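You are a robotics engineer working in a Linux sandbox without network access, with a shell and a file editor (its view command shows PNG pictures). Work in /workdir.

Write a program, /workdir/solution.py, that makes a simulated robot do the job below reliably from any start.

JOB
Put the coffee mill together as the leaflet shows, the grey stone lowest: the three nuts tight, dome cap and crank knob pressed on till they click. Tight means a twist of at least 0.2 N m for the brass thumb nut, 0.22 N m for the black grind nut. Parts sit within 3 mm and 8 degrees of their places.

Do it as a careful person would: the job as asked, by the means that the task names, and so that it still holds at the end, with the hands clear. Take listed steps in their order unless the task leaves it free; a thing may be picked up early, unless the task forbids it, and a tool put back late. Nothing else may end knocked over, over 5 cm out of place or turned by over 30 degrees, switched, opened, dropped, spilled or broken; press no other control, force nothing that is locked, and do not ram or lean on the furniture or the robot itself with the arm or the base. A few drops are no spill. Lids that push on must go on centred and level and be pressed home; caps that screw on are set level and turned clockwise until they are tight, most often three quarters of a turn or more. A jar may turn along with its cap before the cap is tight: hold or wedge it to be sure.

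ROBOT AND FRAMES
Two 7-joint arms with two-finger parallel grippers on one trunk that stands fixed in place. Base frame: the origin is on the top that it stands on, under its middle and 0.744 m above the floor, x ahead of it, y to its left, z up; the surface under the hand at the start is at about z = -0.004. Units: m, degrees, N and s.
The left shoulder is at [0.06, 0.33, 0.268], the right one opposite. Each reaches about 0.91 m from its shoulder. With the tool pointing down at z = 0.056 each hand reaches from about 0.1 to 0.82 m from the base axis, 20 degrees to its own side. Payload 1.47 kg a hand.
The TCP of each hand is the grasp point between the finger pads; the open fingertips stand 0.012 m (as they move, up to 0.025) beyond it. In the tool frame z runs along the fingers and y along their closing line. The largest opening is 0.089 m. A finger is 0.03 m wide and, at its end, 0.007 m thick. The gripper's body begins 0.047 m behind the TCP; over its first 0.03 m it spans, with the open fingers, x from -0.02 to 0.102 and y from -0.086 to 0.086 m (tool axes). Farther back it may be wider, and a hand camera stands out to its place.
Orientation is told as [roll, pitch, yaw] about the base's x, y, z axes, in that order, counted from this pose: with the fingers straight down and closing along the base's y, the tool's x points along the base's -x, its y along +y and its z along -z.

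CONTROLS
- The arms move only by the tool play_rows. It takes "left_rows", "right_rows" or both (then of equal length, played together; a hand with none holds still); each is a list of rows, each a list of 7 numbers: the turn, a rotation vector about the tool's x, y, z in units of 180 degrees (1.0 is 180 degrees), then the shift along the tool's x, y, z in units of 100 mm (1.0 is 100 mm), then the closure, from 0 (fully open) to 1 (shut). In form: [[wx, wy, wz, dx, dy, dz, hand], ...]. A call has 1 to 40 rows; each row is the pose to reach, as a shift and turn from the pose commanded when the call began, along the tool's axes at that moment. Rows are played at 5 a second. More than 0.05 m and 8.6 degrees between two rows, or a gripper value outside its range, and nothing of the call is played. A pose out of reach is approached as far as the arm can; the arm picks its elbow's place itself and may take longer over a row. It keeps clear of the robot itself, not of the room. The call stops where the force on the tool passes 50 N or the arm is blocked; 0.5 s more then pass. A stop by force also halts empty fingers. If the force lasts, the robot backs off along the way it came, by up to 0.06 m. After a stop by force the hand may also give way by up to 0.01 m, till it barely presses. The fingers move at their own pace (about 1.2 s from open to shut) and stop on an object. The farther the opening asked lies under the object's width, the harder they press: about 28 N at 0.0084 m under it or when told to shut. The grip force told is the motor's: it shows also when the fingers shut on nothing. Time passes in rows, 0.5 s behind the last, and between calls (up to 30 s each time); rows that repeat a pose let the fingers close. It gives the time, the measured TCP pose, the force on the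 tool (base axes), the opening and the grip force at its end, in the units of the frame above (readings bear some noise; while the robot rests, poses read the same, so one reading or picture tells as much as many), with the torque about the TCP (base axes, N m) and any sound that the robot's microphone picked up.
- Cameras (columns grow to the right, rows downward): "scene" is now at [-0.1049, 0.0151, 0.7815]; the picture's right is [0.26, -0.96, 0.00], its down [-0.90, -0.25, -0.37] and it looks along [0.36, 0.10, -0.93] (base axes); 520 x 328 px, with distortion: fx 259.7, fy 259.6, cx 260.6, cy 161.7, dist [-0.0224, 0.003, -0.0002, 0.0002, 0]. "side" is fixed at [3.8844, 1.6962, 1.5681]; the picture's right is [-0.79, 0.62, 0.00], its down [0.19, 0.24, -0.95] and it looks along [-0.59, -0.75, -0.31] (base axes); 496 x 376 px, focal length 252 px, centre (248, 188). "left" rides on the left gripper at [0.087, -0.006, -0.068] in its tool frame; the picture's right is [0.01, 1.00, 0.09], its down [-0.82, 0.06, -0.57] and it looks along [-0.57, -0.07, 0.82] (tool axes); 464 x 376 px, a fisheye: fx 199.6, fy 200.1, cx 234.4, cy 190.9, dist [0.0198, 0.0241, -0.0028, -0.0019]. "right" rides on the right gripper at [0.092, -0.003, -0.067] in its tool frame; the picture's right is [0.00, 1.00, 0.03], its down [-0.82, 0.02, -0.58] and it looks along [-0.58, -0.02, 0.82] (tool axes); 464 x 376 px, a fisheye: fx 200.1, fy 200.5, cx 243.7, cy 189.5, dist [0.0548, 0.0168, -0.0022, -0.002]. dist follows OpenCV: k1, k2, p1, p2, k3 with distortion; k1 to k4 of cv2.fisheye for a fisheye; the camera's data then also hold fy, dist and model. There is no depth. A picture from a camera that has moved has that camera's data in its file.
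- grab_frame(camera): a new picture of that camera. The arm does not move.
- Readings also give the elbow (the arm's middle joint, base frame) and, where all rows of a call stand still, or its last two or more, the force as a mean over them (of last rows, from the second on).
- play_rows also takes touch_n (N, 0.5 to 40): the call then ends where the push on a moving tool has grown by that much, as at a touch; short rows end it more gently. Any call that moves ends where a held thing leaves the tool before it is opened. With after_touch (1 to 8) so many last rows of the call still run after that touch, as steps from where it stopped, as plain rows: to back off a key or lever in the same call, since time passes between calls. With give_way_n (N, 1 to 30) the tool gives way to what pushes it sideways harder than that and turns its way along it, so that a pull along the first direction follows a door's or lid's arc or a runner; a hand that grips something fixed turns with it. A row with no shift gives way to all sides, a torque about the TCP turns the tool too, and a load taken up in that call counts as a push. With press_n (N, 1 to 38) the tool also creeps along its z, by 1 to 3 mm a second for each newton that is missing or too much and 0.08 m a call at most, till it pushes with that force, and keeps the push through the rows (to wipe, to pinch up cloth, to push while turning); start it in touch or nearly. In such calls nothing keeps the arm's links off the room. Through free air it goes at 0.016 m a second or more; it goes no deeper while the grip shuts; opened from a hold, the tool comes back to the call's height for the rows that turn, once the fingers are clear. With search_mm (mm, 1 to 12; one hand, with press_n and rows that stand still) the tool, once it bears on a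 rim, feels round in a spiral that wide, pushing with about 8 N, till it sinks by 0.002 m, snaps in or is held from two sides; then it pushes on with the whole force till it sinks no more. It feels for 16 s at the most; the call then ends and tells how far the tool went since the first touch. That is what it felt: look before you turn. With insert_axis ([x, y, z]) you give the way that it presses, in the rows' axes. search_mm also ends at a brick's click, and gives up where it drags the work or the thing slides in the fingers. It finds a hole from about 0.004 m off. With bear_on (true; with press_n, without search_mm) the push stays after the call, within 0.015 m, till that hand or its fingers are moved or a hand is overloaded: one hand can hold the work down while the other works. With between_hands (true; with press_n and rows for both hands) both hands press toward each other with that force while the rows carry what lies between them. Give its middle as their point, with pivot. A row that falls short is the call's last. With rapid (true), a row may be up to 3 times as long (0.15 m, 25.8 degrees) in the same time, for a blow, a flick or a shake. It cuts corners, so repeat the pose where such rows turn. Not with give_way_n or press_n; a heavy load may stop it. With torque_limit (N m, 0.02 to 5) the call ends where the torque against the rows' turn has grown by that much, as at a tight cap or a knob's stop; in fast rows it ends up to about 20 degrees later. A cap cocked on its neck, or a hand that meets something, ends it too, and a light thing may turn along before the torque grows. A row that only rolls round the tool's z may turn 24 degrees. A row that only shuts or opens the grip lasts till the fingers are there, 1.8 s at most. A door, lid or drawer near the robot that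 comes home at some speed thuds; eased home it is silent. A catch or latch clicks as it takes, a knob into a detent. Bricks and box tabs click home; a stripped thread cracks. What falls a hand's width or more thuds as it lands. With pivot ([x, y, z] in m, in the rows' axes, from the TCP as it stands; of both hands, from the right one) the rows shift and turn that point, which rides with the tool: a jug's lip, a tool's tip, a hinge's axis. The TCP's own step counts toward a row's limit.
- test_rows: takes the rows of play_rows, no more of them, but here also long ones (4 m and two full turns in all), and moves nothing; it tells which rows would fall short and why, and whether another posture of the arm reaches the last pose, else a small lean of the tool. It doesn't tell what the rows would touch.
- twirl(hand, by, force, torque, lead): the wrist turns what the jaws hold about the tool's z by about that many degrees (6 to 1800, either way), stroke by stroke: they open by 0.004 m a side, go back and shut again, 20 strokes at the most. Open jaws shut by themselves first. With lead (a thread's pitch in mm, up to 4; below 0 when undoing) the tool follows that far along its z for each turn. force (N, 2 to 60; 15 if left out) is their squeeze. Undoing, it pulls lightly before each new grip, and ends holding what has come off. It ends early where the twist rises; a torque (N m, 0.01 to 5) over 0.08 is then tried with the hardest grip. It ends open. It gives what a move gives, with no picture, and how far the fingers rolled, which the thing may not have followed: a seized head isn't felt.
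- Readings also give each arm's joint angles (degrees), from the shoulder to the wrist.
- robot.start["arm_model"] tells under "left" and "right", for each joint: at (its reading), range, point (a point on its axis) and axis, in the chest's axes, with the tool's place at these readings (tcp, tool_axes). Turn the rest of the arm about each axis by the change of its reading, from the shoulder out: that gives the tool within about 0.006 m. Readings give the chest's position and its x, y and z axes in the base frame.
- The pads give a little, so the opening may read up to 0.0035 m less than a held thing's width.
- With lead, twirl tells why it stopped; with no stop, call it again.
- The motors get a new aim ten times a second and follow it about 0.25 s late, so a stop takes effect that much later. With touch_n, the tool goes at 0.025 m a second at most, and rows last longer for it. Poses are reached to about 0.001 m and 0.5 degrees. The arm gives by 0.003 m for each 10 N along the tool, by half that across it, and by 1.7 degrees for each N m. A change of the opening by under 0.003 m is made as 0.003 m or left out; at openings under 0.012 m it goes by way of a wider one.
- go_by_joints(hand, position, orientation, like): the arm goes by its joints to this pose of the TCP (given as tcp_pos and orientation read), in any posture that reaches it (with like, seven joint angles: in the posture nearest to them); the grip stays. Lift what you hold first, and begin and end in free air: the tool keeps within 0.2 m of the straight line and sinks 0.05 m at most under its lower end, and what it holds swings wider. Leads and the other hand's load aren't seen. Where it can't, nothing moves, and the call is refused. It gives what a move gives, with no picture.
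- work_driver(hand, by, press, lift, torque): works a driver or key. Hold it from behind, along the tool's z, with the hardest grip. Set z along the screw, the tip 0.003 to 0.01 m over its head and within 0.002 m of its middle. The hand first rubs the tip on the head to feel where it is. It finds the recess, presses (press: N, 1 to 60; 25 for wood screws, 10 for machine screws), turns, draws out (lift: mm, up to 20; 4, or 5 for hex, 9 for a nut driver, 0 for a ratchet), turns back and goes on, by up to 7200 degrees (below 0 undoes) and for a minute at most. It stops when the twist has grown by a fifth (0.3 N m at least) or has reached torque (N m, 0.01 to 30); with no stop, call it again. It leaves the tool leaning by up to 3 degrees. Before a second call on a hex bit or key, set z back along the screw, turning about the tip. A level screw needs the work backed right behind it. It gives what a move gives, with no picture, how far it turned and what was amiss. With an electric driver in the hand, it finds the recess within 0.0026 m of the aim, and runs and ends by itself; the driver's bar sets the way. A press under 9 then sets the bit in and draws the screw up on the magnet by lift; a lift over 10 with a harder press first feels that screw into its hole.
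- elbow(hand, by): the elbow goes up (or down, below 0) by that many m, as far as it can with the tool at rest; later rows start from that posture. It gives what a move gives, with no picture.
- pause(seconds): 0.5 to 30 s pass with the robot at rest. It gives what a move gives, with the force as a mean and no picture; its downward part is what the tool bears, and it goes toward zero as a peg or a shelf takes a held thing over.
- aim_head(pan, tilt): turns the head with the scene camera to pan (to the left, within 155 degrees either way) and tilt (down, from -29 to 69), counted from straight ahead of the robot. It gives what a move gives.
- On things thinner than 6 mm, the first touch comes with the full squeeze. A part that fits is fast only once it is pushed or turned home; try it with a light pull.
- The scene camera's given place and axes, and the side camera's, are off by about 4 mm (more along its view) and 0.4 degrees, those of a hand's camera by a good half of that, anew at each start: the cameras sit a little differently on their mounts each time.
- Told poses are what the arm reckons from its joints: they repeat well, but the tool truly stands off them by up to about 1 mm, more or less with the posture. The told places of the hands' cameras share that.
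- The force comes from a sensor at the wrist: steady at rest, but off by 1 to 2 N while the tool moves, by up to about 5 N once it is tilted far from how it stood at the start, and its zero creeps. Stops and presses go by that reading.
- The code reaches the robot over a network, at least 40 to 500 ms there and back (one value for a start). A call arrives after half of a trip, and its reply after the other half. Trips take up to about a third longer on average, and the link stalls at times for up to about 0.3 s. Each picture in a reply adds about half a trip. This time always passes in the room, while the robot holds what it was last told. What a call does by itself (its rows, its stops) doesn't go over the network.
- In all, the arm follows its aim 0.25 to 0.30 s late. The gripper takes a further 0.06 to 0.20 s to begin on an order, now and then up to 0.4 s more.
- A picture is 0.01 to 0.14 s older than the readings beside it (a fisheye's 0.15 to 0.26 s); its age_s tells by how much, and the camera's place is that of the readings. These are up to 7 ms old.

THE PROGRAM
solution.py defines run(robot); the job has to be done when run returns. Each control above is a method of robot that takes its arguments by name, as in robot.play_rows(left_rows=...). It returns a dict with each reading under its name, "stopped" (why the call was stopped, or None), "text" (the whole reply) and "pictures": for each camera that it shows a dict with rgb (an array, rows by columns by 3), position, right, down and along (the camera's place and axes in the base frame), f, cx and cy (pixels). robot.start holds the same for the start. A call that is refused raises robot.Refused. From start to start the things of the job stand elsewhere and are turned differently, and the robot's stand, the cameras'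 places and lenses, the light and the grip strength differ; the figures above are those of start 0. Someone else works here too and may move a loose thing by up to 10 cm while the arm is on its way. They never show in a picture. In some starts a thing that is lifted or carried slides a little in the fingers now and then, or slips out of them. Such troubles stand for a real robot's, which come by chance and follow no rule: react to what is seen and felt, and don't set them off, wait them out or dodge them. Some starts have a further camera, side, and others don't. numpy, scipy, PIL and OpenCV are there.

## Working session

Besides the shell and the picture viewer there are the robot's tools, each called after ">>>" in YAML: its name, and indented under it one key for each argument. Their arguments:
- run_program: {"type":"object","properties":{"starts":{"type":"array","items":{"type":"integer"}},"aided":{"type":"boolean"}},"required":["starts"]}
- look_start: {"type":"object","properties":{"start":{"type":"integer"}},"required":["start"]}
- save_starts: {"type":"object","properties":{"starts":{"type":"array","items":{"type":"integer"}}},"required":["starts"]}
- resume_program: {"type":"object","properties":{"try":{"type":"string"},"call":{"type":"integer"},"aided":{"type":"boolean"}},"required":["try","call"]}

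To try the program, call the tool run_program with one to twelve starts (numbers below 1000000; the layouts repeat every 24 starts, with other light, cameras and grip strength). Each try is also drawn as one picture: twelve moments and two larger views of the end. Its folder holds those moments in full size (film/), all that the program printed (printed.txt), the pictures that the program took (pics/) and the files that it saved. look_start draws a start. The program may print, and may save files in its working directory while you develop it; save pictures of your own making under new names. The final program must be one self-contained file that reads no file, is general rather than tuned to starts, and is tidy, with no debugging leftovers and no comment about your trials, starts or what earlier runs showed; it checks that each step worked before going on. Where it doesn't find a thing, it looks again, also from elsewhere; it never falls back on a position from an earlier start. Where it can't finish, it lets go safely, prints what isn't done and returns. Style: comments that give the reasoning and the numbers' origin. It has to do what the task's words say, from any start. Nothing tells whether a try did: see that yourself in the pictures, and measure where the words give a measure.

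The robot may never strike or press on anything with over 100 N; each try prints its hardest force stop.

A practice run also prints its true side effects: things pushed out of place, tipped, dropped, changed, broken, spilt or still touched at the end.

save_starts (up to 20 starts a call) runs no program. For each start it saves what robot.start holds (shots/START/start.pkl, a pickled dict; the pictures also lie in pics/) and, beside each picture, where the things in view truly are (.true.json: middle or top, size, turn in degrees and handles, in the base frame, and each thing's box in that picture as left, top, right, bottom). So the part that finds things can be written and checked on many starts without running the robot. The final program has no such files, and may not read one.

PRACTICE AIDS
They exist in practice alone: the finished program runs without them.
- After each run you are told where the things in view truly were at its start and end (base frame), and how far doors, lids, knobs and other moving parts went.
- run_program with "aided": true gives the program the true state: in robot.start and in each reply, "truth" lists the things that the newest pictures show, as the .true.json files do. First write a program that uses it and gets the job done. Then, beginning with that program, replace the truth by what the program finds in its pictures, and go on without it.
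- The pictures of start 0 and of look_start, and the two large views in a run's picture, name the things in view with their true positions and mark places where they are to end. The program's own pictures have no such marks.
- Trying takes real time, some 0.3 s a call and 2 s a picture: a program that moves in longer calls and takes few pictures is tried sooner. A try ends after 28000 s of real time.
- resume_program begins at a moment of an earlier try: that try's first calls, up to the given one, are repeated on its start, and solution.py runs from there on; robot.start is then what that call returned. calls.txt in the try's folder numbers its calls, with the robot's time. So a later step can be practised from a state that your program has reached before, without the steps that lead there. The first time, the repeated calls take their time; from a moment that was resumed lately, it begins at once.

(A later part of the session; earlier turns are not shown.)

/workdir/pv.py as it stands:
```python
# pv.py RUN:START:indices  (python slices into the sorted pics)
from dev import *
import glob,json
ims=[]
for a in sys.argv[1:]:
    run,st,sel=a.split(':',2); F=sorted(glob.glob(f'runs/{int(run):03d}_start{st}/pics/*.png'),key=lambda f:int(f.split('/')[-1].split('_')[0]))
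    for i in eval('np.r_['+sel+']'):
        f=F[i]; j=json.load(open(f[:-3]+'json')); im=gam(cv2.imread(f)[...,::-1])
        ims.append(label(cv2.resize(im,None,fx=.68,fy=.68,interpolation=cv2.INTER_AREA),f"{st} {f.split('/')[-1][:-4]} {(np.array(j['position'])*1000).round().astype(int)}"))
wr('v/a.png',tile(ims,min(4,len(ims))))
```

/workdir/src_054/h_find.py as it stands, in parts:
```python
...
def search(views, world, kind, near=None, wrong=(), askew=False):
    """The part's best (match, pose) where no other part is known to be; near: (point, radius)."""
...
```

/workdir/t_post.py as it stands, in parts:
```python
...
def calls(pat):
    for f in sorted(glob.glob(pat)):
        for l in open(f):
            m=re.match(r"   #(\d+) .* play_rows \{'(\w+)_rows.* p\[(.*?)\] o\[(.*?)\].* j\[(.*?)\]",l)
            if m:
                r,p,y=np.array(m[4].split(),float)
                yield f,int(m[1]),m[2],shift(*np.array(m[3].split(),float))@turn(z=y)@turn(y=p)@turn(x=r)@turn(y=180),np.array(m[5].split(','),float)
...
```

View /workdir/v/a.png

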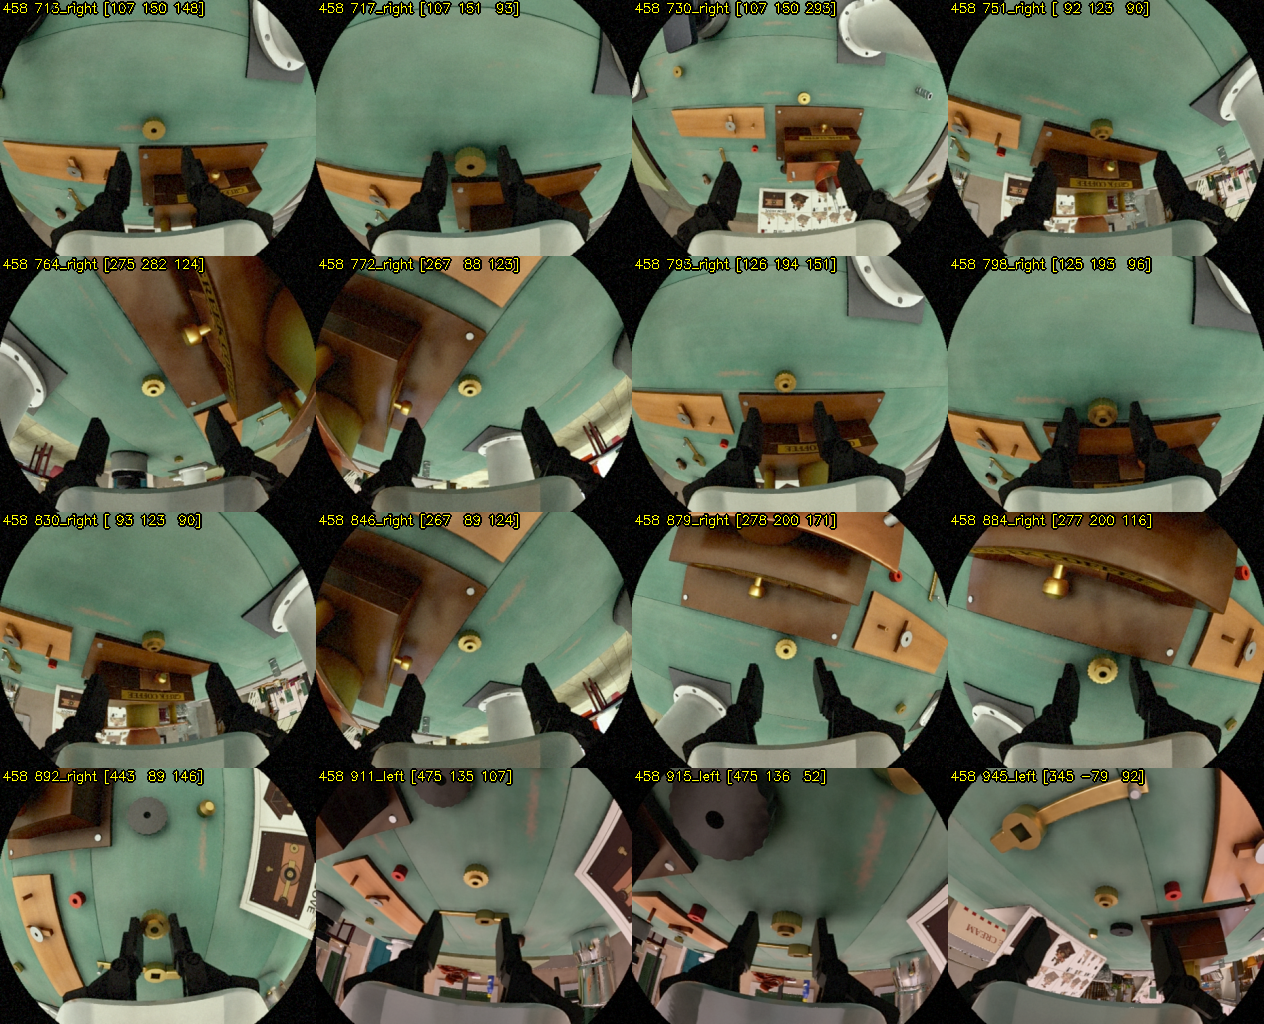

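```bash
cd /workdir; python - <<'E'
L=[l.split() for l in open('runs/054_start458/calls.txt')]
t=[0]+[float(l[1]) for l in L]
ab={'play_rows':'P','go_by_joints':'J','grab_frame':'G','pause':'w','test_rows':'t'}
g=2;out=''
for i,l in enumerate(L):
    k=ab[l[3]]; d=t[i+1]-t[i]
    if k=='G':
        g+=1
        if g>=56: print(out[:150])
        out=f'pic{g} c{i+1}:'
    elif k=='t': out+=' t'
    elif k!='w': out+=f' {k}{d:.1f}'
print(out[:150])
E
python pv.py 54:458:119,123,127,128,130,134,138,142,146,150,154,158,162,163,165,166,167,169,170,172
```

```text
pic55 c264: t t P1.1 J1.7 J1.6 P1.5
pic56 c272: t P2.1 J2.9 J2.1 J2.9 J1.9 t t t t t J2.2 J2.2 J2.2 J2.9 J2.9 J2.4 J1.6 P2.1 P1.2
pic57 c294: P1.4 P2.9
pic58 c298: P2.5 P1.6 t t t P1.3 J1.6 J1.7 J2.5 J2.4 P1.1
pic59 c311: P1.5 P2.7 P1.5 P1.7 t t t t t J1.5 J1.8 J1.4 J2.3 P2.3
pic60 c327: P1.4 P3.1
pic61 c331: P2.4 P1.5 t P1.9 J1.6 J2.4 P2.3
pic62 c340: P1.5 P2.6 P1.4 P1.7 t J3.0 J2.9 J3.0 t t t J2.0 t t t J1.9 t J2.7 J2.8 J2.0 P1.4 P1.8
pic63 c364: P3.8 P2.9
pic64 c368: P2.4 P1.9 t P1.7 J2.7 J2.4 P1.5
pic65 c377: P1.7 P2.7 P1.2 P1.9 t P1.0 J2.1 J2.2 J2.9 t t t J1.3 J2.8 J2.8 J2.8 J2.2 J1.6 J2.2 P1.5 P4.2
pic66 c400: P3.7 P2.9
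pic67 c404: P2.9 P1.8 t P2.1 J2.2 J2.5 J2.6 J1.4 J1.5 P2.3
pic68 c416: P1.7 P2.3 P1.3 P3.5 P1.5 P1.3 P2.1 P3.3 P1.5 P1.1 P2.1 P2.7 P2.3 P1.1 P1.7 t P2.1 J2.9 J2.9 J2.2 J2.1 t t t J2.8 J2.8 P1.6
pic69 c445: P1.5 P3.1
pic70 c449: P2.4 P1.8 t P2.8 J1.7 P1.2
pic71 c457: P1.5 P7.4 P1.5 P1.7 t t t P2.7 J2.1 P1.7 P5.3
pic72 c470: P1.4 P2.9
pic73 c474: P2.0 P1.7 t P2.5 J2.6 P1.1
pic74 c482: P1.6 P6.5 P1.6 P1.7 t t t P1.2 J2.6 J2.0 P2.8 P2.3
pic75 c496: P1.5 P3.1
pic76 c500: P2.4 P1.7 t P1.6 J1.7 J1.8 P1.1
pic77 c509: P1.6 P6.5 P1.5 P1.7 t t t P1.7 J1.7 J2.5 P2.3 P1.1
pic78 c523: P2.0 t t J1.8 P1.3
pic79 c530: t t J2.8
pic80 c535: t t J2.9
pic81 c540: t t J2.2 J2.0 J2.0 J1.8 P2.7
pic82 c549: t t P1.3 J1.5 J1.5 J1.8 J1.8 J1.8 J1.8 J2.0 J1.4 J1.5 P2.7
pic83 c564: t P2.5 J2.8 J2.8 J3.0 J3.0 t t J2.0 J2.7 J2.1 P2.3 P2.9
pic84 c579: t t t P1.1 J1.2 P1.3
pic85 c587: P1.4 P2.9
pic86 c591: P1.9 P1.7 t P1.1 J1.5 J2.0 J2.2 P1.1
pic87 c601: P1.5 P7.4 P1.8 P1.7 t P1.7 J1.9 J1.5 J2.8 J2.1 J3.0 J2.7 J1.4 t t t J2.1 J2.8 P2.4
pic88 c622: P4.3 P3.0
pic89 c626: P2.4 P1.7 t P1.3 J1.6 J1.7 J1.7 P1.1
pic90 c636: P1.8 P5.8 P1.5 P1.7 t P1.3 J2.4 J2.3 J2.9 t t t J2.1 J2.9 J2.9 J3.4 P1.5 P4.1
pic91 c656: P1.4 P3.1
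pic92 c660: P1.9 P1.7 t P1.7 P1.7 P1.8 t t J1.1 P1.9
pic93 c672: t t J2.9
pic94 c677: t t J2.8
pic95 c682: t t J1.7 J2.2 J1.9 J1.8 J1.9 J1.5 P4.2
pic96 c693: t t t t P1.7 J1.6 J1.9 J1.7 J1.9 J1.7 P2.9
pic97 c706: t t P1.9 J3.3 P5.5
pic98 c713: t t t P2.0 J2.9 J2.9 J2.3 J2.1 t t t J1.9 t J2.0 J2.2 J3.1 J2.9 P2.5 P5.8
pic99 c734: P1.3 P3.1
pic100 c738: P1.9 P1.3 P1.7 P1.7 t t P1.3 J1.4 P1.9
pic101 c749: t t J2.8
pic102 c754: t t J2.9
pic103 c759: t t J1.7 J2.1 J2.0 J1.8 J1.8 J1.5 P4.2
pic104 c770: t t t t P1.5 J1.6 J1.9 J1.8 J1.8 J2.0 J2.2 J1.6 P2.7
pic105 c785: t t t t t P1.9 J3.3 P5.5
pic106 c795: t t t t t P2.1 J2.9 J2.3 J2.1 J2.0 t t t J1.1 t J2.9 J2.1 J2.2 J3.5 P1.8 P5.1
pic107 c818: P1.4 P3.1
pic108 c822: P1.9 P1.7 t P2.1 J3.7 P1.9
pic109 c830: P1.6 P2.6 P1.5 P1.7 t P2.1 J2.4 J3.0 J2.3 t t t J2.2 J3.0 J2.9 P2.3 P1.3
pic110 c849: P1.4 P2.9
pic111 c853: P1.9 P1.5 t P1.1 J0.9 P1.7 P1.7 t t J1.8 P1.9
pic112 c866: t t J2.9
pic113 c871: t t J2.8
pic114 c876: t t J1.7 P3.1
pic115 c882: t t P1.5 J1.6 J1.9 P3.1
pic116 c890: t t P1.6 J1.9 J1.9 P3.8
pic117 c898: t t t t t P1.5 J1.9 P1.9 P3.1
pic118 c909: P1.4 P3.1
pic119 c913: P2.4 P1.3 P1.7 P1.7 t t P1.3 J1.4 P2.0
pic120 c924: t t J2.8
pic121 c929: t t J2.8
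pic122 c934: t t J1.7 P3.1
pic123 c940: t t P1.6 J1.6 J1.7 P3.1
pic124 c948: t t P1.5 J1.9 J1.9 P3.3
pic125 c956: t P1.5 J3.0 J2.2 J2.9 t t t J1.9 t t t J1.9 t J1.9 J2.8 J2.1 J2.7 P2.2 P6.3
pic126 c978: P1.3 P3.1
pic127 c982: P1.9 P1.7 t P1.1 J3.1 P1.1
pic128 c990: P1.5 P2.7 P1.7 P1.7 t P2.1 J2.3 J3.2 J2.9 t t t J2.3 J3.1 J2.5 P2.4 P3.8
pic129 c1009: P1.3 P3.0
pic130 c1013: P1.9 P1.3 P1.8 P1.7 t t P1.3 J1.6 P1.9
pic131 c1024: t t J2.9
pic132 c1029: t t J2.9
pic133 c1034: t t J2.4 P3.2
pic134 c1040: t t P1.7 J1.9 J1.9 P4.5
pic135 c1048: t t P1.5 J1.7 J1.7 P3.1
pic136 c1056: t P1.3 J3.0 J3.2 J3.0 t t t t t t t J3.0 J3.0 J3.1 P1.8 P7.3
pic137 c1075: P1.3 P3.2
pic138 c1079: P1.9 P1.7 P1.8 P1.7 t t P1.1 J1.6 P1.9
pic139 c1090: t t J2.9
pic140 c1095: t t J2.9
pic141 c1100: t t J2.0 P3.1
pic142 c1106: t t P1.5 J1.8 J1.8 J1.8 P4.1
pic143 c1115: t t P1.5 J1.9 J1.9 J1.9 J2.2 P3.6
pic144 c1125: t t t P2.1 J2.7 J2.3 J2.0 J2.8 t t t J2.0 t J2.2 J3.0 J3.0 P1.9 P6.5
pic145 c1145: P1.3 P3.1
pic146 c1149: P1.9 P1.3 P1.8 P1.8 t t P1.3 J1.5 P1.9
pic147 c1160: t t J2.8
pic148 c1165: t t J2.9
pic149 c1170: t t J1.8 P3.1
pic150 c1176: t t P1.9 J1.9 J2.0 P4.6
pic151 c1184: t t P1.6 J1.9 J2.0 P3.6
pic152 c1192: t P2.1 J2.7 J3.1 J2.2 J2.7 t t t t t t t J3.0 J2.4 J2.1 P2.7 P3.0
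pic153 c1212: P1.3 P2.9
pic154 c1216: P1.9 P1.3 P2.0 P1.7 t t P1.3 J2.1 P1.9
pic155 c1227: t t J2.9
pic156 c1232: t t J2.9
pic157 c1237: t t J1.7 P3.1
pic158 c1243: t t P1.6 J1.9 J2.0 P4.2
pic159 c1251: t t P1.5 J1.7 J1.7 P3.1
pic160 c1259: t t t t t t t t t P1.1 J1.6 P1.9
pic161 c1273: P1.3 P3.1
pic162 c1277: P1.9 P1.6 t P1.1 J1.8 P1.2
pic163 c1285: P1.5 P2.7 P1.5 P1.7 t t t J1.8 J2.3 J2.0 P1.3
pic164 c1298: P1.3 P3.1
pic165 c1302: P1.9 P1.7 t P1.2 J1.9 J2.1 J1.7 P1.1
pic166 c1312: P1.7 P2.8 P1.5 P1.7 t P2.2 J3.1 J3.1 J2.2 t t t J2.3 J2.5 J2.3 P3.1 P7.2
pic167 c1331: P2.1 t P1.9 J2.3 J2.3 J3.1 t t t t t t t t t J2.4 J3.2 J2.3 P2.1 P2.4
pic168 c1353: P1.5 P2.9
pic169 c1357: P1.9 P1.7 t P1.1 J1.6 J1.8 J2.1 J3.7 J2.0 J1.4 P1.5
pic170 c1370: P1.5 P2.7 P1.5 P1.8 t t t P1.2 J1.4 J2.3 J3.8 J2.0 J1.7 P1.5
pic171 c1386: P1.5 P2.9
pic172 c1390: P1.9 P1.5 t P1.1 J1.9 J2.5 J1.9 J1.5 P1.1
pic173 c1401: P1.5 P2.6 P1.5 P1.7 t t t J2.0 P1.5
pic174 c1412: P1.3 P3.1
pic175 c1416: P1.9 P1.5 t P1.5 J2.3 J1.4 P1.1
pic176 c1425: P1.6 P1.5 P16.3 P1.5 t t t P1.5 J3.4 P2.7 P1.9 P1.7 P2.3 P1.5 P2.3 P1.5 P2.3 P1.3 P2.3 P1.5 P2.3 P1.6 P2.3 P1.5 P2.3 P1.3 P2.3 P1.5 P2.5
pic177 c1511: P1.4 P3.1
pic178 c1515: P1.9 P1.7 t P1.8 P1.9 P1.7 t t J1.3 P1.9
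pic179 c1527: t t J2.9
pic180 c1532: t t J4.6
pic181 c1537: t t J2.2 J2.0 J1.8 J1.7 P3.1
pic182 c1546: t t P1.5 J1.6 J1.7 P3.1
pic183 c1554: t t P1.5 J1.3 J1.9 J2.1 J1.2 P2.8
pic184 c1564: t t t P1.3 J1.4 P1.9 P1.8
pic185 c1573: P1.3 P3.1
pic186 c1577: P2.0 P1.7 t P1.5 J1.8 P1.6 P1.8 t t J1.4 P1.9
pic187 c1590: t t J2.9
pic188 c1595: t t J2.8
pic189 c1600: t t J2.4 P3.1
pic190 c1606: t t P1.5 J1.7 J1.6 P3.2
pic191 c1614: t t P1.4 J1.7 J1.6 P3.2
pic192 c1622: t t t P1.1 J1.7 P1.9 P1.2
pic193 c1631: P1.3 P3.1
pic194 c1635: P1.9 P1.7 t P1.8 J2.6 J2.6 P1.7
pic195 c1644: P1.6 P1.9 P1.5 t t t P1.3 J2.3 P2.0 P1.9 P1.7 P2.1 P1.5 P2.3 P1.5 P2.2 P1.4 P2.3 P1.5 P2.1 P1.5 P2.4 P1.7 P2.1 P1.5 P2.5 P1.6 P2.1 P1.3 
pic196 c1731: P1.4 P3.1
pic197 c1735: P2.0 P1.6 t P1.1 J1.9 J2.0 P1.1
pic198 c1744: P1.5 P6.0 P1.5 P1.7 t t t P1.3 J2.1 J1.8 P1.5 P2.3
pic199 c1758: P6.2 P3.1
pic200 c1762: P1.9 P1.7 t P1.5 J2.6 J1.8 P1.1
pic201 c1771: P2.5 P4.0 P1.5 P1.7 t t t P1.1 J2.0 P1.7 P7.4
pic202 c1784: P1.3 P3.1
pic203 c1788: P1.9 P1.7 t P2.5 J3.0 P1.1
pic204 c1796: P1.4 P2.3 P1.5 P1.7 t t t P1.1 J2.3 P8.0
pic205 c1808: P1.3 P3.1
pic206 c1812: P1.9 P1.7 t P2.7 J2.8 P1.1
pic207 c1820: P1.5 P2.8 P5.0 P1.5 P1.8 t t t P1.1 J2.7 P1.7 P8.0
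pic208 c1834: P1.4 P3.1
pic209 c1838: P1.9 P1.7 t P2.8 J2.3 P1.2
pic210 c1846: P2.3 P2.3 P1.5 t t t P1.3 J3.4 P1.6 P2.1 P1.7 P3.8 P1.5 P4.0 P2.0 P3.7 P1.5 P3.9 P1.5 P4.3 P1.3 P3.9 P1.5 P3.7 P1.5 P3.9 P1.8 P3.7 P1.5 
pic211 c1932: P1.3 P3.1
pic212 c1936: P1.9 P1.7 t P2.1 J2.3 J2.3 P1.1
pic213 c1945: P1.5 P1.9 P1.5 t t P1.3 J1.3 P1.8 P1.3 P2.2 P2.0 P2.5 P3.0 P3.1 t t P1.1 J1.2 P2.3 P1.1
pic214 c1967: t t J2.8
pic215 c1972: t t t J2.3 J3.0 J2.9 t t t J1.9 t J2.2 J2.8 J2.1 J2.7 J2.2 J1.7 J1.8 P2.5
pic216 c1993: P1.7 P3.1
pic217 c1997: P1.9 P1.7 t P1.1 J3.5 P1.2
pic218 c2005: P1.7 P2.6 P1.5 P1.7 t P1.9 J2.8 J2.7 J2.0 J1.9 t t t J2.9 J2.4 J3.1 P1.7 P5.8
pic219 c2025: P1.7 P3.1
pic220 c2029: P1.9 P1.8 t P1.9 J2.2 J2.3 J1.7 J1.6 P1.3
pic221 c2040: P1.7 P2.6 P1.5 P1.7 t t t P1.2 J1.8 P1.6
pic222 c2052: P1.4 P2.8
pic223 c2056: P1.9 P1.7 t P2.3 J1.8 P1.1
pic224 c2064: P1.6 P2.1 P1.5 t t P1.3 J1.1 P1.7 P1.3 P2.3 P2.3 P2.9 P3.2 P1.7 t t J1.3 P2.3 P1.1
pic225 c2085: t t J2.8
pic226 c2090: t t P1.1 J1.2 P1.8 P2.3 P2.1 P1.7 P1.4 P1.2 P1.4 P1.3 P1.3 P1.9 P1.7 t t P1.1 J1.2 P1.9 P1.1
pic227 c2113: t t J2.9
pic228 c2118: t t J1.3 P1.7 P1.7 P2.1 P1.7 P1.3 P1.3 P1.2 P1.9 P1.7 t t P1.1 J1.3 P1.7 P1.1
pic229 c2138: t t J2.9
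pic230 c2143: t J2.1 J2.9 J2.0 J2.0
```

View /workdir/v/a.png

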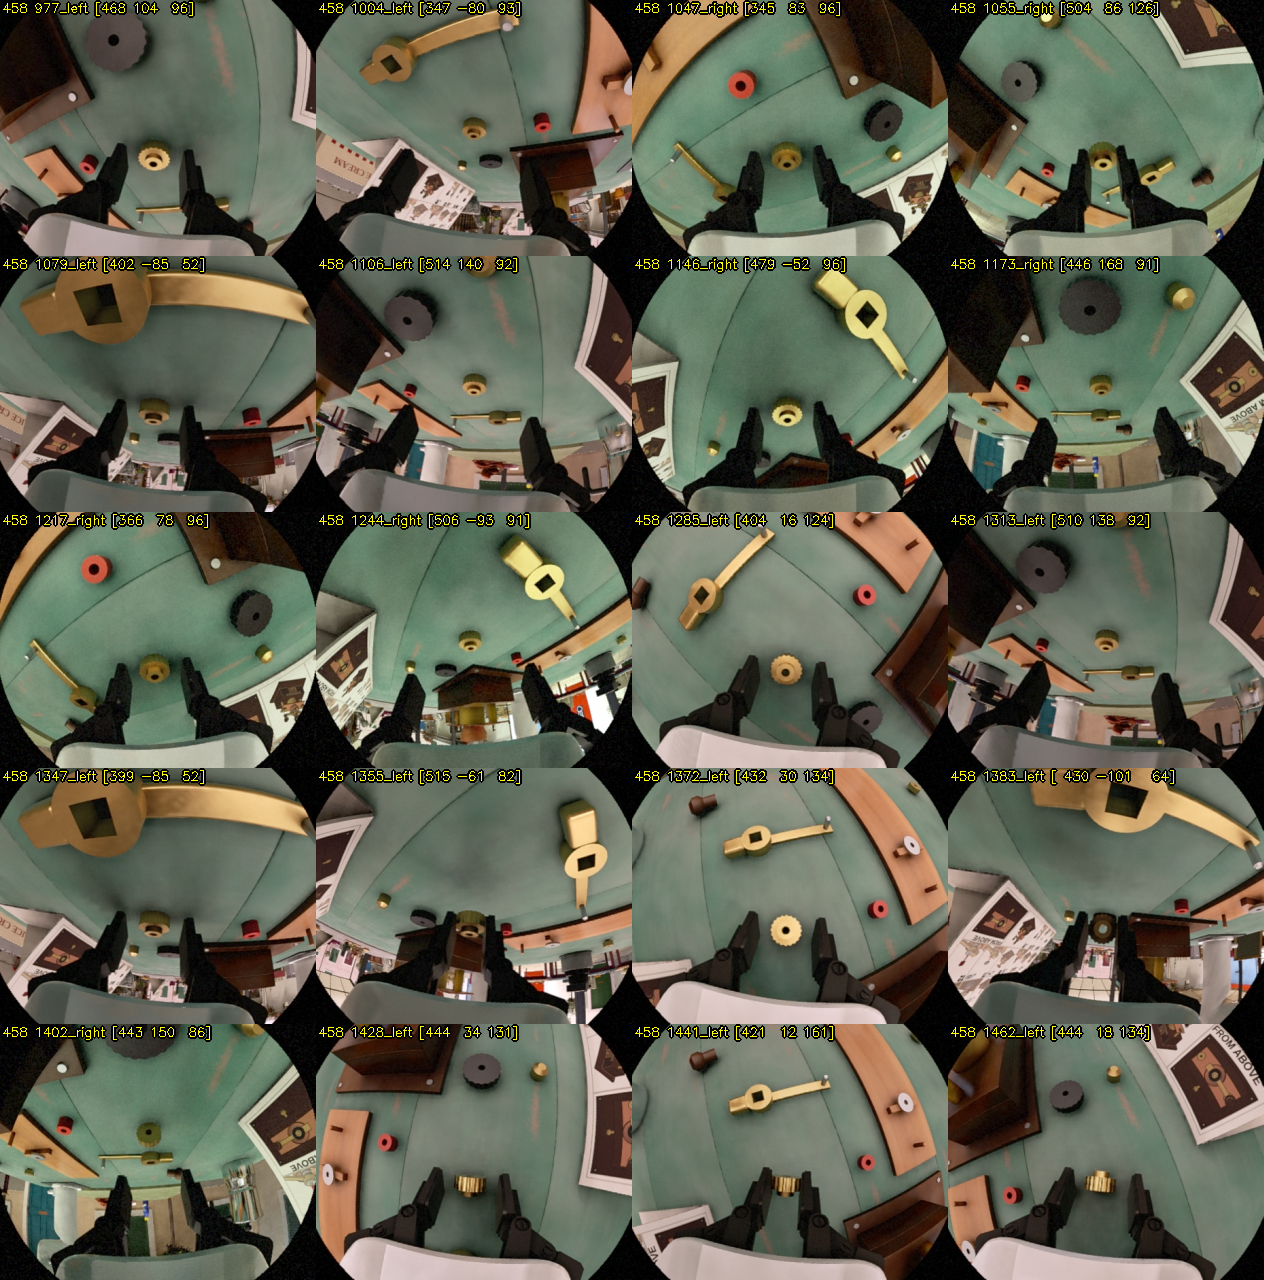

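```bash
cd /workdir; grep -l -i "force" runs/*/printed.txt | wc -l; grep -H -i -E "force on the tool|passed 50|by force|[0-9]{2,3} N" runs/*/printed.txt | grep -v -i "touch" | cut -c1-330 | tail -40
```

```text
4
runs/006_start13/printed.txt:STOP stopped in row 2 (left hand): the force on the tool passed its limit at 80 N (the readings are from after the stop); the commanded pose is now the measured one
runs/007_start13/printed.txt:move right [ 0.53  -0.33   0.012] -> [ 0.5296 -0.3299  0.0197] stopped in row 4 (right hand): the force on the tool changed by as much as was asked; the commanded pose now lies on the row's line, as far along as the tool got
runs/007_start13/printed.txt:move right [ 0.53  -0.33   0.012] -> [ 0.53 -0.33  0.02] stopped in row 8 (right hand): the force on the tool changed by as much as was asked; the commanded pose now lies on the row's line, as far along as the tool got
runs/007_start13/printed.txt:move right [ 0.53  -0.33   0.012] -> [ 0.5299 -0.3294  0.0199] stopped in row 12 (right hand): the force on the tool changed by as much as was asked; the commanded pose now lies on the row's line, as far along as the tool got
runs/007_start13/printed.txt:move right [ 0.53  -0.33   0.012] -> [ 0.5299 -0.3303  0.0199] stopped in row 22 (right hand): the force on the tool changed by as much as was asked; the commanded pose now lies on the row's line, as far along as the tool got
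```

```bash
cd /workdir; grep -n -B2 -A8 -E "Kind\('(washer|spacer|crank|grind nut|thumb nut)'" src/e_parts.py | cut -c1-150 | head -90; grep -n -A22 "^class Kind" src/e_parts.py | cut -c1-150
```

```text
111-DRAWER_HALF, DRAWER_KNOB, CRANK_PIN, PIN_TOP = 38.3, 58.3, 76, 21
112-
113:THUMB_NUT = Kind('thumb nut', bored([(rod(12.2, 5, 15), 'brass'), (rod(8, 0, 5), None)], ROUND_HOLE, 15),
114-                 width=24.8, hold=5, seat=98.5, rests=(0, 90, 180), short=5.5)
115-
116-# In the leaflet's order.
117-KINDS = (
118-    Kind('drawer', Shape([(box(-28.2, 28.2, -DRAWER_HALF, DRAWER_HALF, 0, 33), 'wood'),
119-                          (drawer_knob(rod(3.5, DRAWER_HALF, 48)), None),
120-                          (drawer_knob(lathe((3.5, 46.5), (8, 50), (8, 55), (4, DRAWER_KNOB))), 'brass')],
121-                         [(rectangle(-24.3, 24.3, -34.4, 34.4, 33), 'wood')], 3),
--
138-    Kind('worm', bored([(rod(10.6, 0, 48), 'steel')], SQUARE_HOLE, 48),
139-         width=21.2, hold=41, seat=92, period=90, rests=(0, 90)),
140:    Kind('crank', bored([(rod(15.1, 0, 14), 'brass'), (box(-35.9, -12, -7.3, 7.3, 0, 12), 'brass'),
141-                         (box(12, 83, -5.1, 5.1, 0, 6.5), 'brass'),
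142-                         (rod(2.8, 6.5, PIN_TOP, x=CRANK_PIN), None)], SQUARE_HOLE, 14),
143-         width=30.2, hold=2, seat=140, period=360, rests=(0, 180), sides=(0, 180), prop=5),
144-    # Held, the thin washer would wedge on the thread's start, 11 mm above its seat; let go, it slides past that.
145:    Kind('washer', Shape([(rod(12, 0, 3), 'steel')], [(ring(3.1, 3), None)], 2),
146-         width=24, hold=-3, seat=154, tilts=(0, 15, -15, 25, -25), short=17),
147:    Kind('spacer', bored([(rod(8, 0, 12), 'red')], ROUND_HOLE, 12),
148-         width=16, hold=2, seat=157, rests=(0, 90)),
149:    Kind('grind nut', bored([(rod(17.6, 3.5, 13), 'black'), (rod(8, 0, 3.5), None)], ROUND_HOLE, 13),
150-         width=35.8, hold=2, seat=168.5, rests=(0, 90, 180), short=5),
151-    Kind('cap', Shape([(lathe((7.9, 0), (7.9, 11.6), (4.3, 16)), 'brass')], [(flat(ROUND_HOLE), None)], 2),
152-         width=16, hold=3, seat=182.4, rests=(0, 90, 180), short=2),
153-    Kind('knob', Shape([(rod(8.5, 0, 18), 'dark'), (lathe((8.5, 18), (14, 28), (14, 33), (8, 38)), 'dark')],
154-                       [(flat(ROUND_HOLE), None)], 2),
155-         width=28, hold=20, seat=144.5, rests=(78, 0, 180), short=1, neck=17 / 28),
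156-)
48:class Kind:
49-    """A sort of part. Its frame is at its foot, on the axis that it is mounted by."""
50-    name: str
51-    shape: Shape
52-    width: float  # between the fingers
53-    hold: float  # the fingertips' height above its foot
54-    seat: float  # its foot's height in the finished mill
55-    period: float = 0  # the turn about z after which it looks the same; 0 for a round part
56-    rests: tuple = (0,)  # the angles about its y at which it can lie still, the usual one first
57-    sides: tuple = tuple(range(0, 360, 15))  # where the hand's camera may be
58-    tilts: tuple = (0,)  # of the hand while mounting it; the spindle is longer than the fingers
59-    short: float = 0  # how far above its seat it is let go, to be screwed or pressed down, or to fall
60-    length: float = 0  # between the fingers along its y, where that is not its width
61-    neck: float = 1  # the share of its width that the fingers get when it is upside down
62-    prop: float = 0  # the angle by which its pin props it up when it is upside down
63-
64-    @property
65-    def height(self):
66-        return self.shape.points[:, 2].max()
67-
68-    def scaled(self, factor):
69-        return replace(self, shape=self.shape.scaled(factor), width=self.width * factor,
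70-                       hold=self.hold * factor, seat=self.seat * factor, length=self.length * factor)
```

```bash
cd /workdir; grep -n -A16 "def log_call" src/*.py | cut -c1-200; ls runs/*/log* 2>/dev/null | wc -l; ls runs/036_start* | head -12; ls runs | tail -60 | tr '\n' ' '
```

```text
src/devlog.py:16:def log_call(arm,control,a):
src/devlog.py-17-    if control=='pause': return
src/devlog.py-18-    r=arm.reply; o={k:(len(v) if k.endswith('rows') else np.round(v,2).tolist() if not isinstance(v,(str,bool)) else v) for k,v in a.items() if k not in('hand','like')}
src/devlog.py-19-    extra=[l for l in r['text'].split('\n') if not l.startswith(KNOWN) or l.startswith(('left hand','right hand'))]
src/devlog.py-20-    log(f"   #{L.calls} t{r['clock']} r{time.time()-L.t0:.0f} {control} {o} p{arm.tool[:3,3]} o{arm.reading('orientation')} w{arm.opening:.1f} g{arm.reading('grip_force')} F{arm.readi
src/devlog.py-21-def log_view(v):
src/devlog.py-22-    if L.on:
src/devlog.py-23-        with open('views.pkl','ab') as f:
src/devlog.py-24-            pickle.dump(dict(rgb=v.rgb,told=v.told,focal=v.focal,centre=v.centre,dist=v.distortion,opening=v.opening,arm=v.arm.name,told_mount=v.arm.told_mount,mount=v.arm.mount,tag=L
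src/devlog.py-25-        log(f'   #{L.calls} view {L.views} {v.arm.name} {L.tag}')
src/devlog.py-26-    v.number=L.views; L.views+=1
src/devlog.py-27-    return v
src/devlog.py-28-NAMES={'grounds drawer':'drawer','grey bed stone':'grey stone','white runner stone':'white stone','square drive sleeve':'sleeve','stone casing':'casing','copper hopper':'hopper','feed
src/devlog.py-29-from a_geom import *
src/devlog.py-30-def versus(kind,pose,frame=np.eye(4)):
src/devlog.py-31-    T=[t for t in L.truth or [] if NAMES.get(t['name'])==kind.name]
src/devlog.py-32-    if not T or pose is None: return ''
159
runs/036_start216:
calls.txt
film
film.png
log.txt
pics
printed.txt
solution.py
state0.pkl
state1.pkl
state10.pkl
state11.pkl
044_start375 045_start376 045_start377 045_start378 045_start379 045_start380 045_start381 045_start382 045_start383 046_start384 046_start386 046_start388 046_start389 046_start392 046_start400 046_start403 046_start407 047_start408 047_start409 047_start410 047_start411 047_start412 047_start413 047_start414 047_start415 048_start410 049_start416 049_start417 049_start418 049_start419 049_start420 049_start421 049_start422 049_start423 050_start424 050_start425 050_start426 050_start427 050_start428 050_start429 050_start430 050_start431 051_start448 051_start449 051_start450 051_start451 051_start452 051_start453 051_start454 051_start455 052_start448 053_start410 054_start456 054_start457 054_start458 054_start459 054_start460 054_start461 054_start462 054_start463 
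```

```bash
cd /workdir; grep -H "passed its limit" runs/*/log.txt | sed -E 's/r[0-9]+ play_rows//; s/\(the readings.*//' | cut -c1-330 | tail -30
```

```text
runs/019_start13/log.txt:   #180 t288.8  {'right_rows': 6, 'rapid': True} p[346.4  17.4 124.4] o[  0.1  -0.1 171.4] w34.8 g0.2 F[ 0.   0.1 -0.6] T[-0.02  0.02  0.01] j[25, 5, 26, 130, -3, 46, 61] stops so far: 1, the hardest at 50 N | stopped in row 6 (right hand): the force on the tool passed its limit at 50 N 
runs/033_start157/log.txt:   #360 t487.3  {'left_rows': 1} p[361.2 261.6  26. ] o[ -0.1 -33.  -87.3] w0.0 g15.7 F[-0.4 -0.3 -1.8] T[-0.13 -0.04  0.02] j[-2, 2, 0, 158, 61, 38, 35] stops so far: 1, the hardest at 50 N | stopped in row 1 (left hand): the force on the tool passed its limit at 50 N 
runs/036_start227/log.txt:   #884 t1329.3  {'right_rows': 3, 'press_n': 6, 'search_mm': 3, 'insert_axis': [-0.0, -0.0, 1.0]} p[350.6 192.9 185.1] o[   0.1    0.  -119.7] w23.2 g26.6 F[-0.3  0.2  1.4] T[-0.04 -0.03  0.02] j[60, 27, 2, 88, -1, 65, 1] the right tool went since the first touch: [0.0001, 0.0003, 0.0001] | stops so fa
runs/037_start240/log.txt:   #338 t543.2  {'left_rows': 9} p[-184.5  379.3  204.2] o[  1.7 -23.3 -61.5] w88.8 g0.3 F[ 1.2 -2.2  4.3] T[ 0.35 -0.13  0.  ] j[-149, -27, -7, 145, -15, 82, -31] stops so far: 1, the hardest at 85 N | stopped in row 6 (left hand): the force on the tool passed its limit at 85 N 
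runs/037_start240/log.txt:TROUBLE confirm sleeve Trouble('stopped in row 6 (left hand): the force on the tool passed its limit at 85 N 
runs/045_start381/log.txt:   #1193 t1668.4  {'left_rows': 4} p[384.  271.5  32.7] o[   0.3  -15.1 -150.1] w0.0 g22.0 F[ 0.  -0.1  0.3] T[ 0.02 -0.02 -0.03] j[4, 5, 2, 147, 14, 41, 25] stops so far: 1, the hardest at 50 N | stopped in row 2 (left hand): the force on the tool passed its limit at 50 N 
runs/045_start381/log.txt:TROUBLE pick cap Trouble('stopped in row 2 (left hand): the force on the tool passed its limit at 50 N 
```

```bash
cd /workdir; f=runs/049_start416/log.txt; n=$(grep -n "spacer" $f | tail -12 | head -1 | cut -d: -f1); grep -n "spacer" $f | cut -c1-140 | tail -12; awk '/^== *spacer|step spacer|mount spacer/{p=1} p' $f | head -30 | cut -c1-300
```

```text
167:seen spacer 0.67 [569.   8.  -0.] err[-0.14  0.32 -0.04] yaw -6 lean 0/0
985:PLAN spacer right mount 1.9 [ 33.62 611.07  20.9   41.38  -0.  ] [ 44.97 465.41 183.8   45.03  -0.  ]
988:   #1127 view 143 right pick spacer
989:close spacer 0.47 [569.   9.  -0.] err[-0.37  0.67 -0.04] yaw -6 lean 0/0
992:   #1131 view 144 right pick spacer
993:final spacer 0.76 [569.   9.  -0.] err[-0.28  0.68 -0.04] yaw -6 lean 0/0
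995:gripped spacer w-1.0
1000:   #1139 view 145 right put spacer
1001:inhand spacer 0.84 [0. 0. 0. 0.] 0.84 [-0.34  0.04 -0.14  0.  ] 0.83
1002:arrived spacer w-1.0 err[-0.21  0.16  0.54] yaw -6 lean 0/0 | was err[-0.21  0.16  0.54] yaw -6 lean 0/0
1005:gap spacer 3 [ 0.43  0.14 -0.1 ]
1006:seated spacer w-1.0
```

```bash
cd /workdir; python - <<'E'
import glob,re,collections
cnt=collections.Counter(); srch=collections.defaultdict(list)
for f in sorted(glob.glob('runs/0[345]*/log.txt')):
    L=open(f).read().split('\n'); cur=None
    for i,l in enumerate(L):
        if l.startswith('arrived '):
            cur=l[8:].split(' w')[0]; cnt[cur]+=1
        if 'search_mm' in l:
            g=[x for x in L[i-2:i] if x.startswith('gap')]
            srch[cur].append((f[5:17],g[-1][4:] if g else '',re.search(r'p\[.*?\]',l).group(0),re.search(r'F\[.*?\]',l).group(0),l.split('] ',6)[-1][-230:]))
print({k:(len(srch[k]),v) for k,v in cnt.items()})
for s in srch['spacer'][-14:]: print(*s)
print()
for s in srch['thumb nut'][-8:]: print(*s)
E
grep -B4 -A3 "#884 " runs/036_start227/log.txt | cut -c1-520
```

```text
{'knob': (71, 236), 'drawer': (0, 168), 'grey stone': (36, 110), 'sleeve': (90, 112), 'white stone': (24, 110), 'casing': (16, 105), 'hopper': (8, 98), 'thumb nut': (65, 245), 'worm': (6, 109), 'crank': (19, 121), 'washer': (39, 93), 'spacer': (71, 100), 'grind nut': (18, 93), 'cap': (29, 105)}
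046_start392  p[390.3  -0.9 184.9] F[-1.   0.4  0.5] | stopped in row 3 (left hand): it sank and bears again, or is held from two sides; the commanded pose is now the measured one
046_start400  p[385.1 156.4 197.2] F[0.5 1.1 0.3] | stopped in row 3 (right hand): it sank and bears again, or is held from two sides; the commanded pose is now the measured one
047_start408  p[186.8 150.9 189.6] F[-0.7 -0.1  0.8] | stopped in row 3 (left hand): it sank and bears again, or is held from two sides; the commanded pose is now the measured one
047_start411  p[376.1 155.4 188.6] F[ 0.4 -0.7  1.4] | stopped in row 3 (right hand): it sank and bears again, or is held from two sides; the commanded pose is now the measured one
047_start413  p[ 338.9 -110.9  176.1] F[-0.1  1.1  1.2] | stopped in row 3 (right hand): it sank and bears again, or is held from two sides; the commanded pose is now the measured one
047_start414  p[346.  214.7 167.8] F[ 0.3 -0.3 -0.1] | stopped in row 3 (right hand): it sank and bears again, or is held from two sides; the commanded pose is now the measured one
048_start410  p[349.4 221.6 192.8] F[-0.9 -0.5  0.6] | stopped in row 3 (left hand): it sank and bears again, or is held from two sides; the commanded pose is now the measured one
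049_start417  p[312.9 102.6 174.1] F[0.4 0.6 0.1] | stopped in row 3 (left hand): it sank and bears again, or is held from two sides; the commanded pose is now the measured one
049_start419  p[351.  191.6 189.5] F[-1.4  0.5 -0.1] | stopped in row 3 (left hand): it sank and bears again, or is held from two sides; the commanded pose is now the measured one
049_start420  p[396.2 160.4 202.9] F[0.3 0.1 0.7] | stopped in row 3 (left hand): it sank and bears again, or is held from two sides; the commanded pose is now the measured one
049_start420 spacer 3 [-0.68  0.31  9.62] p[396.1 159.5 193. ] F[0.3 0.4 0.5] | stopped in row 3 (left hand): it sank and bears again, or is held from two sides; the commanded pose is now the measured one
049_start422  p[329.6 235.2 202.9] F[-0.1 -0.4  0.1] | stopped in row 3 (left hand): it sank and bears again, or is held from two sides; the commanded pose is now the measured one
049_start422 spacer 3 [0.11 0.74 9.44] p[328.3 235.1 192.9] F[ 0.  -0.3  0.9] | stopped in row 3 (left hand): it sank and bears again, or is held from two sides; the commanded pose is now the measured one
049_start423  p[337.9 150.1 178.4] F[-0.2 -0.3  0.4] | stopped in row 3 (right hand): it sank and bears again, or is held from two sides; the commanded pose is now the measured one

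047_start412  p[345.8 131.6 124.8] F[ 0.9 -0.6 -0.1] | stopped in row 3 (left hand): it sank and bears again, or is held from two sides; the commanded pose is now the measured one
047_start415  p[268.9 210.6 117.7] F[ 2.9  3.3 -0.8] the left tool went since the first touch: [-0.0005, -0.0005, 0.0003]
048_start410  p[358.  294.8 139. ] F[-0.3 -0.2  1.6] | stopped in row 3 (left hand): it sank and bears again, or is held from two sides; the commanded pose is now the measured one
049_start418  p[257.9  31.3 132.4] F[ 0.4 -0.3  0.1] | stopped in row 3 (right hand): it sank and bears again, or is held from two sides; the commanded pose is now the measured one
049_start418  p[262.5 173.9 131.9] F[ 0.4 -0.9  0.3] | stopped in row 3 (right hand): it sank and bears again, or is held from two sides; the commanded pose is now the measured one
049_start419  p[344.9 121.1 138.5] F[-0.4  0.8  0.4] | stopped in row 3 (left hand): it sank and bears again, or is held from two sides; the commanded pose is now the measured one
049_start422  p[335.  307.5 142. ] F[ 0.1 -0.4  0.3] | stopped in row 3 (left hand): it sank and bears again, or is held from two sides; the commanded pose is now the measured one
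049_start423  p[339.3 218.6 130.1] F[ 0.8 -0.5 -0.4] | stopped in row 3 (left hand): it sank and bears again, or is held from two sides; the commanded pose is now the measured one
inhand washer 0.65 [0. 0. 0. 0.] 0.65 [-0.75  1.05 -1.14  0.  ] 0.65
arrived washer w-0.2 err[-0.61  0.36 -0.58] yaw -65 lean 0/0 | was err[-0.61  0.36 -0.58] yaw -65 lean 0/0
   #882 t1324.5 r1383 play_rows {'right_rows': 1} p[350.4 193.2 227.4] o[   0.1    0.  -119.7] w25.2 g26.9 F[-0.2  0.1 -0.1] T[-0.04 -0.03  0.03] j[60, 25, 2, 83, -1, 71, 1] 
   #883 t1327.1 r1385 play_rows {'right_rows': 9, 'touch_n': 4} p[350.5 192.5 192.8] o[   0.1    0.  -119.7] w25.2 g27.1 F[-0.1  0.1  0.1] T[-0.05  0.02  0.02] j[60, 26, 2, 87, -1, 66, 1] stopped in row 9 (right hand): the force on the tool changed by as much as was asked; the commanded pose now lies on the row's line, as far along as the tool got
   #884 t1329.3 r1389 play_rows {'right_rows': 3, 'press_n': 6, 'search_mm': 3, 'insert_axis': [-0.0, -0.0, 1.0]} p[350.6 192.9 185.1] o[   0.1    0.  -119.7] w23.2 g26.6 F[-0.3  0.2  1.4] T[-0.04 -0.03  0.02] j[60, 27, 2, 88, -1, 65, 1] the right tool went since the first touch: [0.0001, 0.0003, 0.0001] | stops so far: 1, the hardest at 89 N | stopped in row 3 (right hand): the force on the tool passed its limit at 89 N (the readings are from after the stop); the commanded pose is now the measured one
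gap washer 3 [ 0.    0.27 -2.05]
seated washer w-2.2
   #885 t1330.7 r1391 play_rows {'right_rows': 1} p[350.5 192.9 185. ] o[   0.1    0.  -119.7] w35.6 g0.0 F[-0.2  0.2 -0.1] T[-0.05 -0.03  0.02] j[60, 27, 2, 88, -1, 65, 1] stops so far: 1, the hardest at 89 N
```

```bash
cd /workdir; python - <<'E'
import glob,re,collections,numpy as np
for kind in ('spacer',):
  for f in sorted(glob.glob('runs/04[3-9]*/log.txt')):
    L=open(f).read().split('\n')
    for i,l in enumerate(L):
        if l.startswith('arrived '+kind):
            seq=[];t0=None
            for x in L[i+1:i+16]:
                if x.startswith(('seated','TROUBLE')): break
                m=re.search(r' t([\d.]+) .*?p\[(.*?)\]',x)
                if m:
                    p=np.array(m.group(2).split(),float); t=float(m.group(1))
                    seq.append(('S' if 'search' in x else 'f' if 'touch' in x else 'g',p,0 if t0 is None else t-t0,'!' if 'changed by' in x else '')); t0=t
                elif x.startswith('gap'): gap=float(x.split()[-1].strip(']') or x.split()[-2])
            z=seq[-1][1][2]-gap
            print(f[5:17],l[15:50],' '.join(f'{k}{e}{p[2]-z:.1f}/{t:.1f}s' for k,p,t,e in seq))
E
python pv.py 54:458:175,176,195,204,207,210,213,224
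```

```text
043_start360 w-0.1 err[-0.68 -0.23  0.41] yaw -3 g43.2/0.0s f!8.6/2.6s S-0.7/4.4s
043_start361 w0.1 err[-0.62 -0.32  0.44] yaw 103 g40.7/0.0s f!33.7/1.3s S-1.3/6.5s
043_start363 w-0.1 err[ 0.4  -0.16  0.22] yaw 16 g42.1/0.0s f!8.5/2.6s S-0.7/6.0s
043_start364 w-0.3 err[ 0.84 -0.3  -0.13] yaw -6 g41.3/0.0s f!-0.0/2.7s
043_start365 w-0.4 err[-0.29  0.56  0.37] yaw 10 g40.2/0.0s f!-0.1/2.7s
043_start366 w-0.2 err[-1.08  0.1  -0.19] yaw -1 g39.8/0.0s f!8.7/2.3s S8.7/4.4s f!0.1/1.5s
043_start367 w0.0 err[ 0.5  -0.31 -0.2 ] yaw -17 g24.0/0.0s f!-1.1/2.3s g-1.2/1.0s g53.7/1.4s g53.8/2.6s g54.8/1.7s g55.1/1.4s g50.2/3.2s f-0.1/2.6s g0.1/3.1s
043_start367 w-1.2 err[ 0.02 -0.66 -0.08] yaw -1 g38.7/0.0s f!-0.1/2.6s
044_start368 w-1.4 err[ 0.84 -0.34  0.35] yaw -6 g42.3/0.0s f!9.4/2.5s S0.1/4.2s
044_start369 w-0.4 err[-0.34  0.01  0.46] yaw 52 g39.2/0.0s f!8.1/2.4s S-1.0/5.0s
044_start370 w-0.1 err[-0.16 -0.47 -0.27] yaw 17 g41.6/0.0s f!9.4/2.7s S-0.1/4.0s
044_start371 w-0.4 err[-1.01 -0.39  0.39] yaw -1 g43.0/0.0s f!-0.3/3.0s
044_start372 w-1.5 err[-0.32 -0.64  0.73] yaw -9 g43.3/0.0s f!35.7/1.3s S-0.7/6.7s
044_start373 w-0.8 err[ 0.43 -0.15  0.76] yaw 19 g40.8/0.0s f!34.5/1.6s S8.5/4.5s f!8.2/1.3s S-0.8/6.2s
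044_start374 w-1.2 err[-0.68 -0.27  0.57] yaw 53 g43.2/0.0s f!36.7/1.4s S-0.7/5.2s
044_start375 w-1.2 err[-0.07  0.36 -0.44] yaw 17 g28.7/0.0s f!3.5/2.4s g3.5/1.3s g58.8/1.4s g54.4/2.1s g54.4/1.3s g49.1/2.2s f-0.7/2.7s g-0.7/2.7s
044_start375 w-1.2 err[-0.06  0.48 -0.46] yaw 17 g40.9/0.0s f!33.5/1.3s S7.9/6.2s f!-0.7/1.6s
045_start376 w-1.5 err[-0.62  0.47 -0.44] yaw 52 g42.7/0.0s f!9.1/2.4s S-0.2/4.1s
045_start377 w-0.8 err[-0.87  0.86  0.28] yaw -7 g43.2/0.0s f!34.8/1.3s S-0.7/6.5s
045_start378 w-1.5 err[-0.19  0.53  0.27] yaw -8 g43.1/0.0s f!35.6/1.3s S-0.2/5.4s
045_start380 w-0.2 err[ 0.83 -0.16  0.25] yaw -1 g40.9/0.0s f!-0.3/2.7s
045_start381 w-0.1 err[-0.85 -0.14 -0.79] yaw -3 g43.1/0.0s f!-0.3/3.0s
045_start382 w-0.9 err[ 0.19 -0.2  -0.35] yaw 14 g38.1/0.0s f!0.3/3.0s
045_start383 w-0.5 err[-0.1   0.2   0.27] yaw -7 g41.1/0.0s f!-0.1/2.8s
046_start384 w-0.2 err[-0.5   0.14  0.39] yaw -3 g42.9/0.0s f!35.8/1.3s S8.9/4.5s f!8.9/1.1s S-0.7/4.2s
046_start386 w-0.8 err[-1.95  0.18  0.17] yaw 13 g44.4/0.0s f!36.8/1.5s S-0.7/5.9s
046_start388 w-0.1 err[ 0.41  0.1  -0.03] yaw -6 g40.6/0.0s f!8.8/2.4s S-0.1/3.9s
046_start389 w-0.3 err[-1.19 -0.24  0.24] yaw 10 g39.8/0.0s f!33.3/1.6s S-1.0/6.4s
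046_start392 w-1.0 err[ 1.87  0.05 -0.9 ] yaw -7 g43.1/0.0s f!10.2/2.7s S0.6/4.5s
046_start400 w-1.4 err[-1.3  -0.14  0.45] yaw 51 g43.1/0.0s f!9.2/2.7s S9.1/4.8s f!-0.6/1.8s
046_start403 w-0.9 err[-0.66 -0.12  0.21] yaw -6 g41.3/0.0s f!-0.5/2.6s
047_start408 w-1.0 err[-0.5   0.64 -0.12] yaw -3 g42.8/0.0s f!35.7/1.4s S-0.2/6.4s
047_start409 w0.1 err[-0.83  0.09  0.07] yaw 103 g40.8/0.0s f!-0.5/2.9s
047_start411 w-1.2 err[-1.22 -0.46 -1.38] yaw 14 g41.5/0.0s f!9.1/2.5s S-0.4/4.0s
047_start412 w-1.0 err[-0.47 -0.46  0.67] yaw -6 g41.3/0.0s f!-0.1/2.7s
047_start413 w-0.5 err[-0.71  0.23 -0.04] yaw 10 g40.3/0.0s f!8.2/2.3s S-0.4/6.3s
047_start414 w-0.9 err[-0.17  0.06  0.27] yaw -1 g39.3/0.0s f!8.2/2.5s S-0.1/5.5s
047_start415 w-0.2 err[0.35 0.25 0.19] yaw -172  g-33.4/0.0s f!-58.3/2.4s g-58.3/1.3s g-3.1/1.5s g-3.4/2.5s g-0.1/1.6s g-0.1/1.7s
047_start415 w-1.3 err[ 0.88 -0.21 -0.01] yaw -1 g39.2/0.0s f!0.0/2.8s
048_start410 w-0.5 err[-0.66  0.4   0.71] yaw 13 g43.9/0.0s f!36.3/1.6s S-1.3/5.6s
049_start416 w-1.0 err[-0.21  0.16  0.54] yaw -6 g42.2/0.0s f!-0.1/2.8s
049_start417 w-0.2 err[ 0.08 -0.33  0.97] yaw 52 g40.1/0.0s f!32.2/1.4s S-0.8/5.3s
049_start418 w-0.1 err[ 0.42 -0.1  -0.22] yaw 17 g41.5/0.0s f!0.5/2.9s
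049_start419 w-0.5 err[-0.24  0.6   0.46] yaw -1 g42.5/0.0s f!35.3/1.3s S-1.1/4.8s
049_start420 w-1.2 err[-0.62  0.48 -0.62] yaw -1 g43.3/0.0s f!36.1/1.3s S9.6/4.3s f!9.6/1.0s S-0.3/4.2s
049_start421 w-0.8 err[-0.86  0.07  0.31] yaw 19 g41.1/0.0s f!-0.4/2.8s
049_start422 w-1.3 err[-0.49 -0.03  0.03] yaw 52 g44.0/0.0s f!37.5/1.4s S9.4/5.8s f!9.4/1.1s S-0.6/4.3s
049_start423 w-0.1 err[-1.41  0.41  1.79] yaw 17 g28.5/0.0s f!2.8/2.5s g2.8/1.3s g57.8/1.6s g54.4/2.1s g54.8/1.3s g49.5/2.2s f-0.4/2.9s g-0.6/2.9s
049_start423 w-0.1 err[-0.56  0.68  0.46] yaw 17 g41.8/0.0s f!8.2/2.4s S-0.6/9.0s
```

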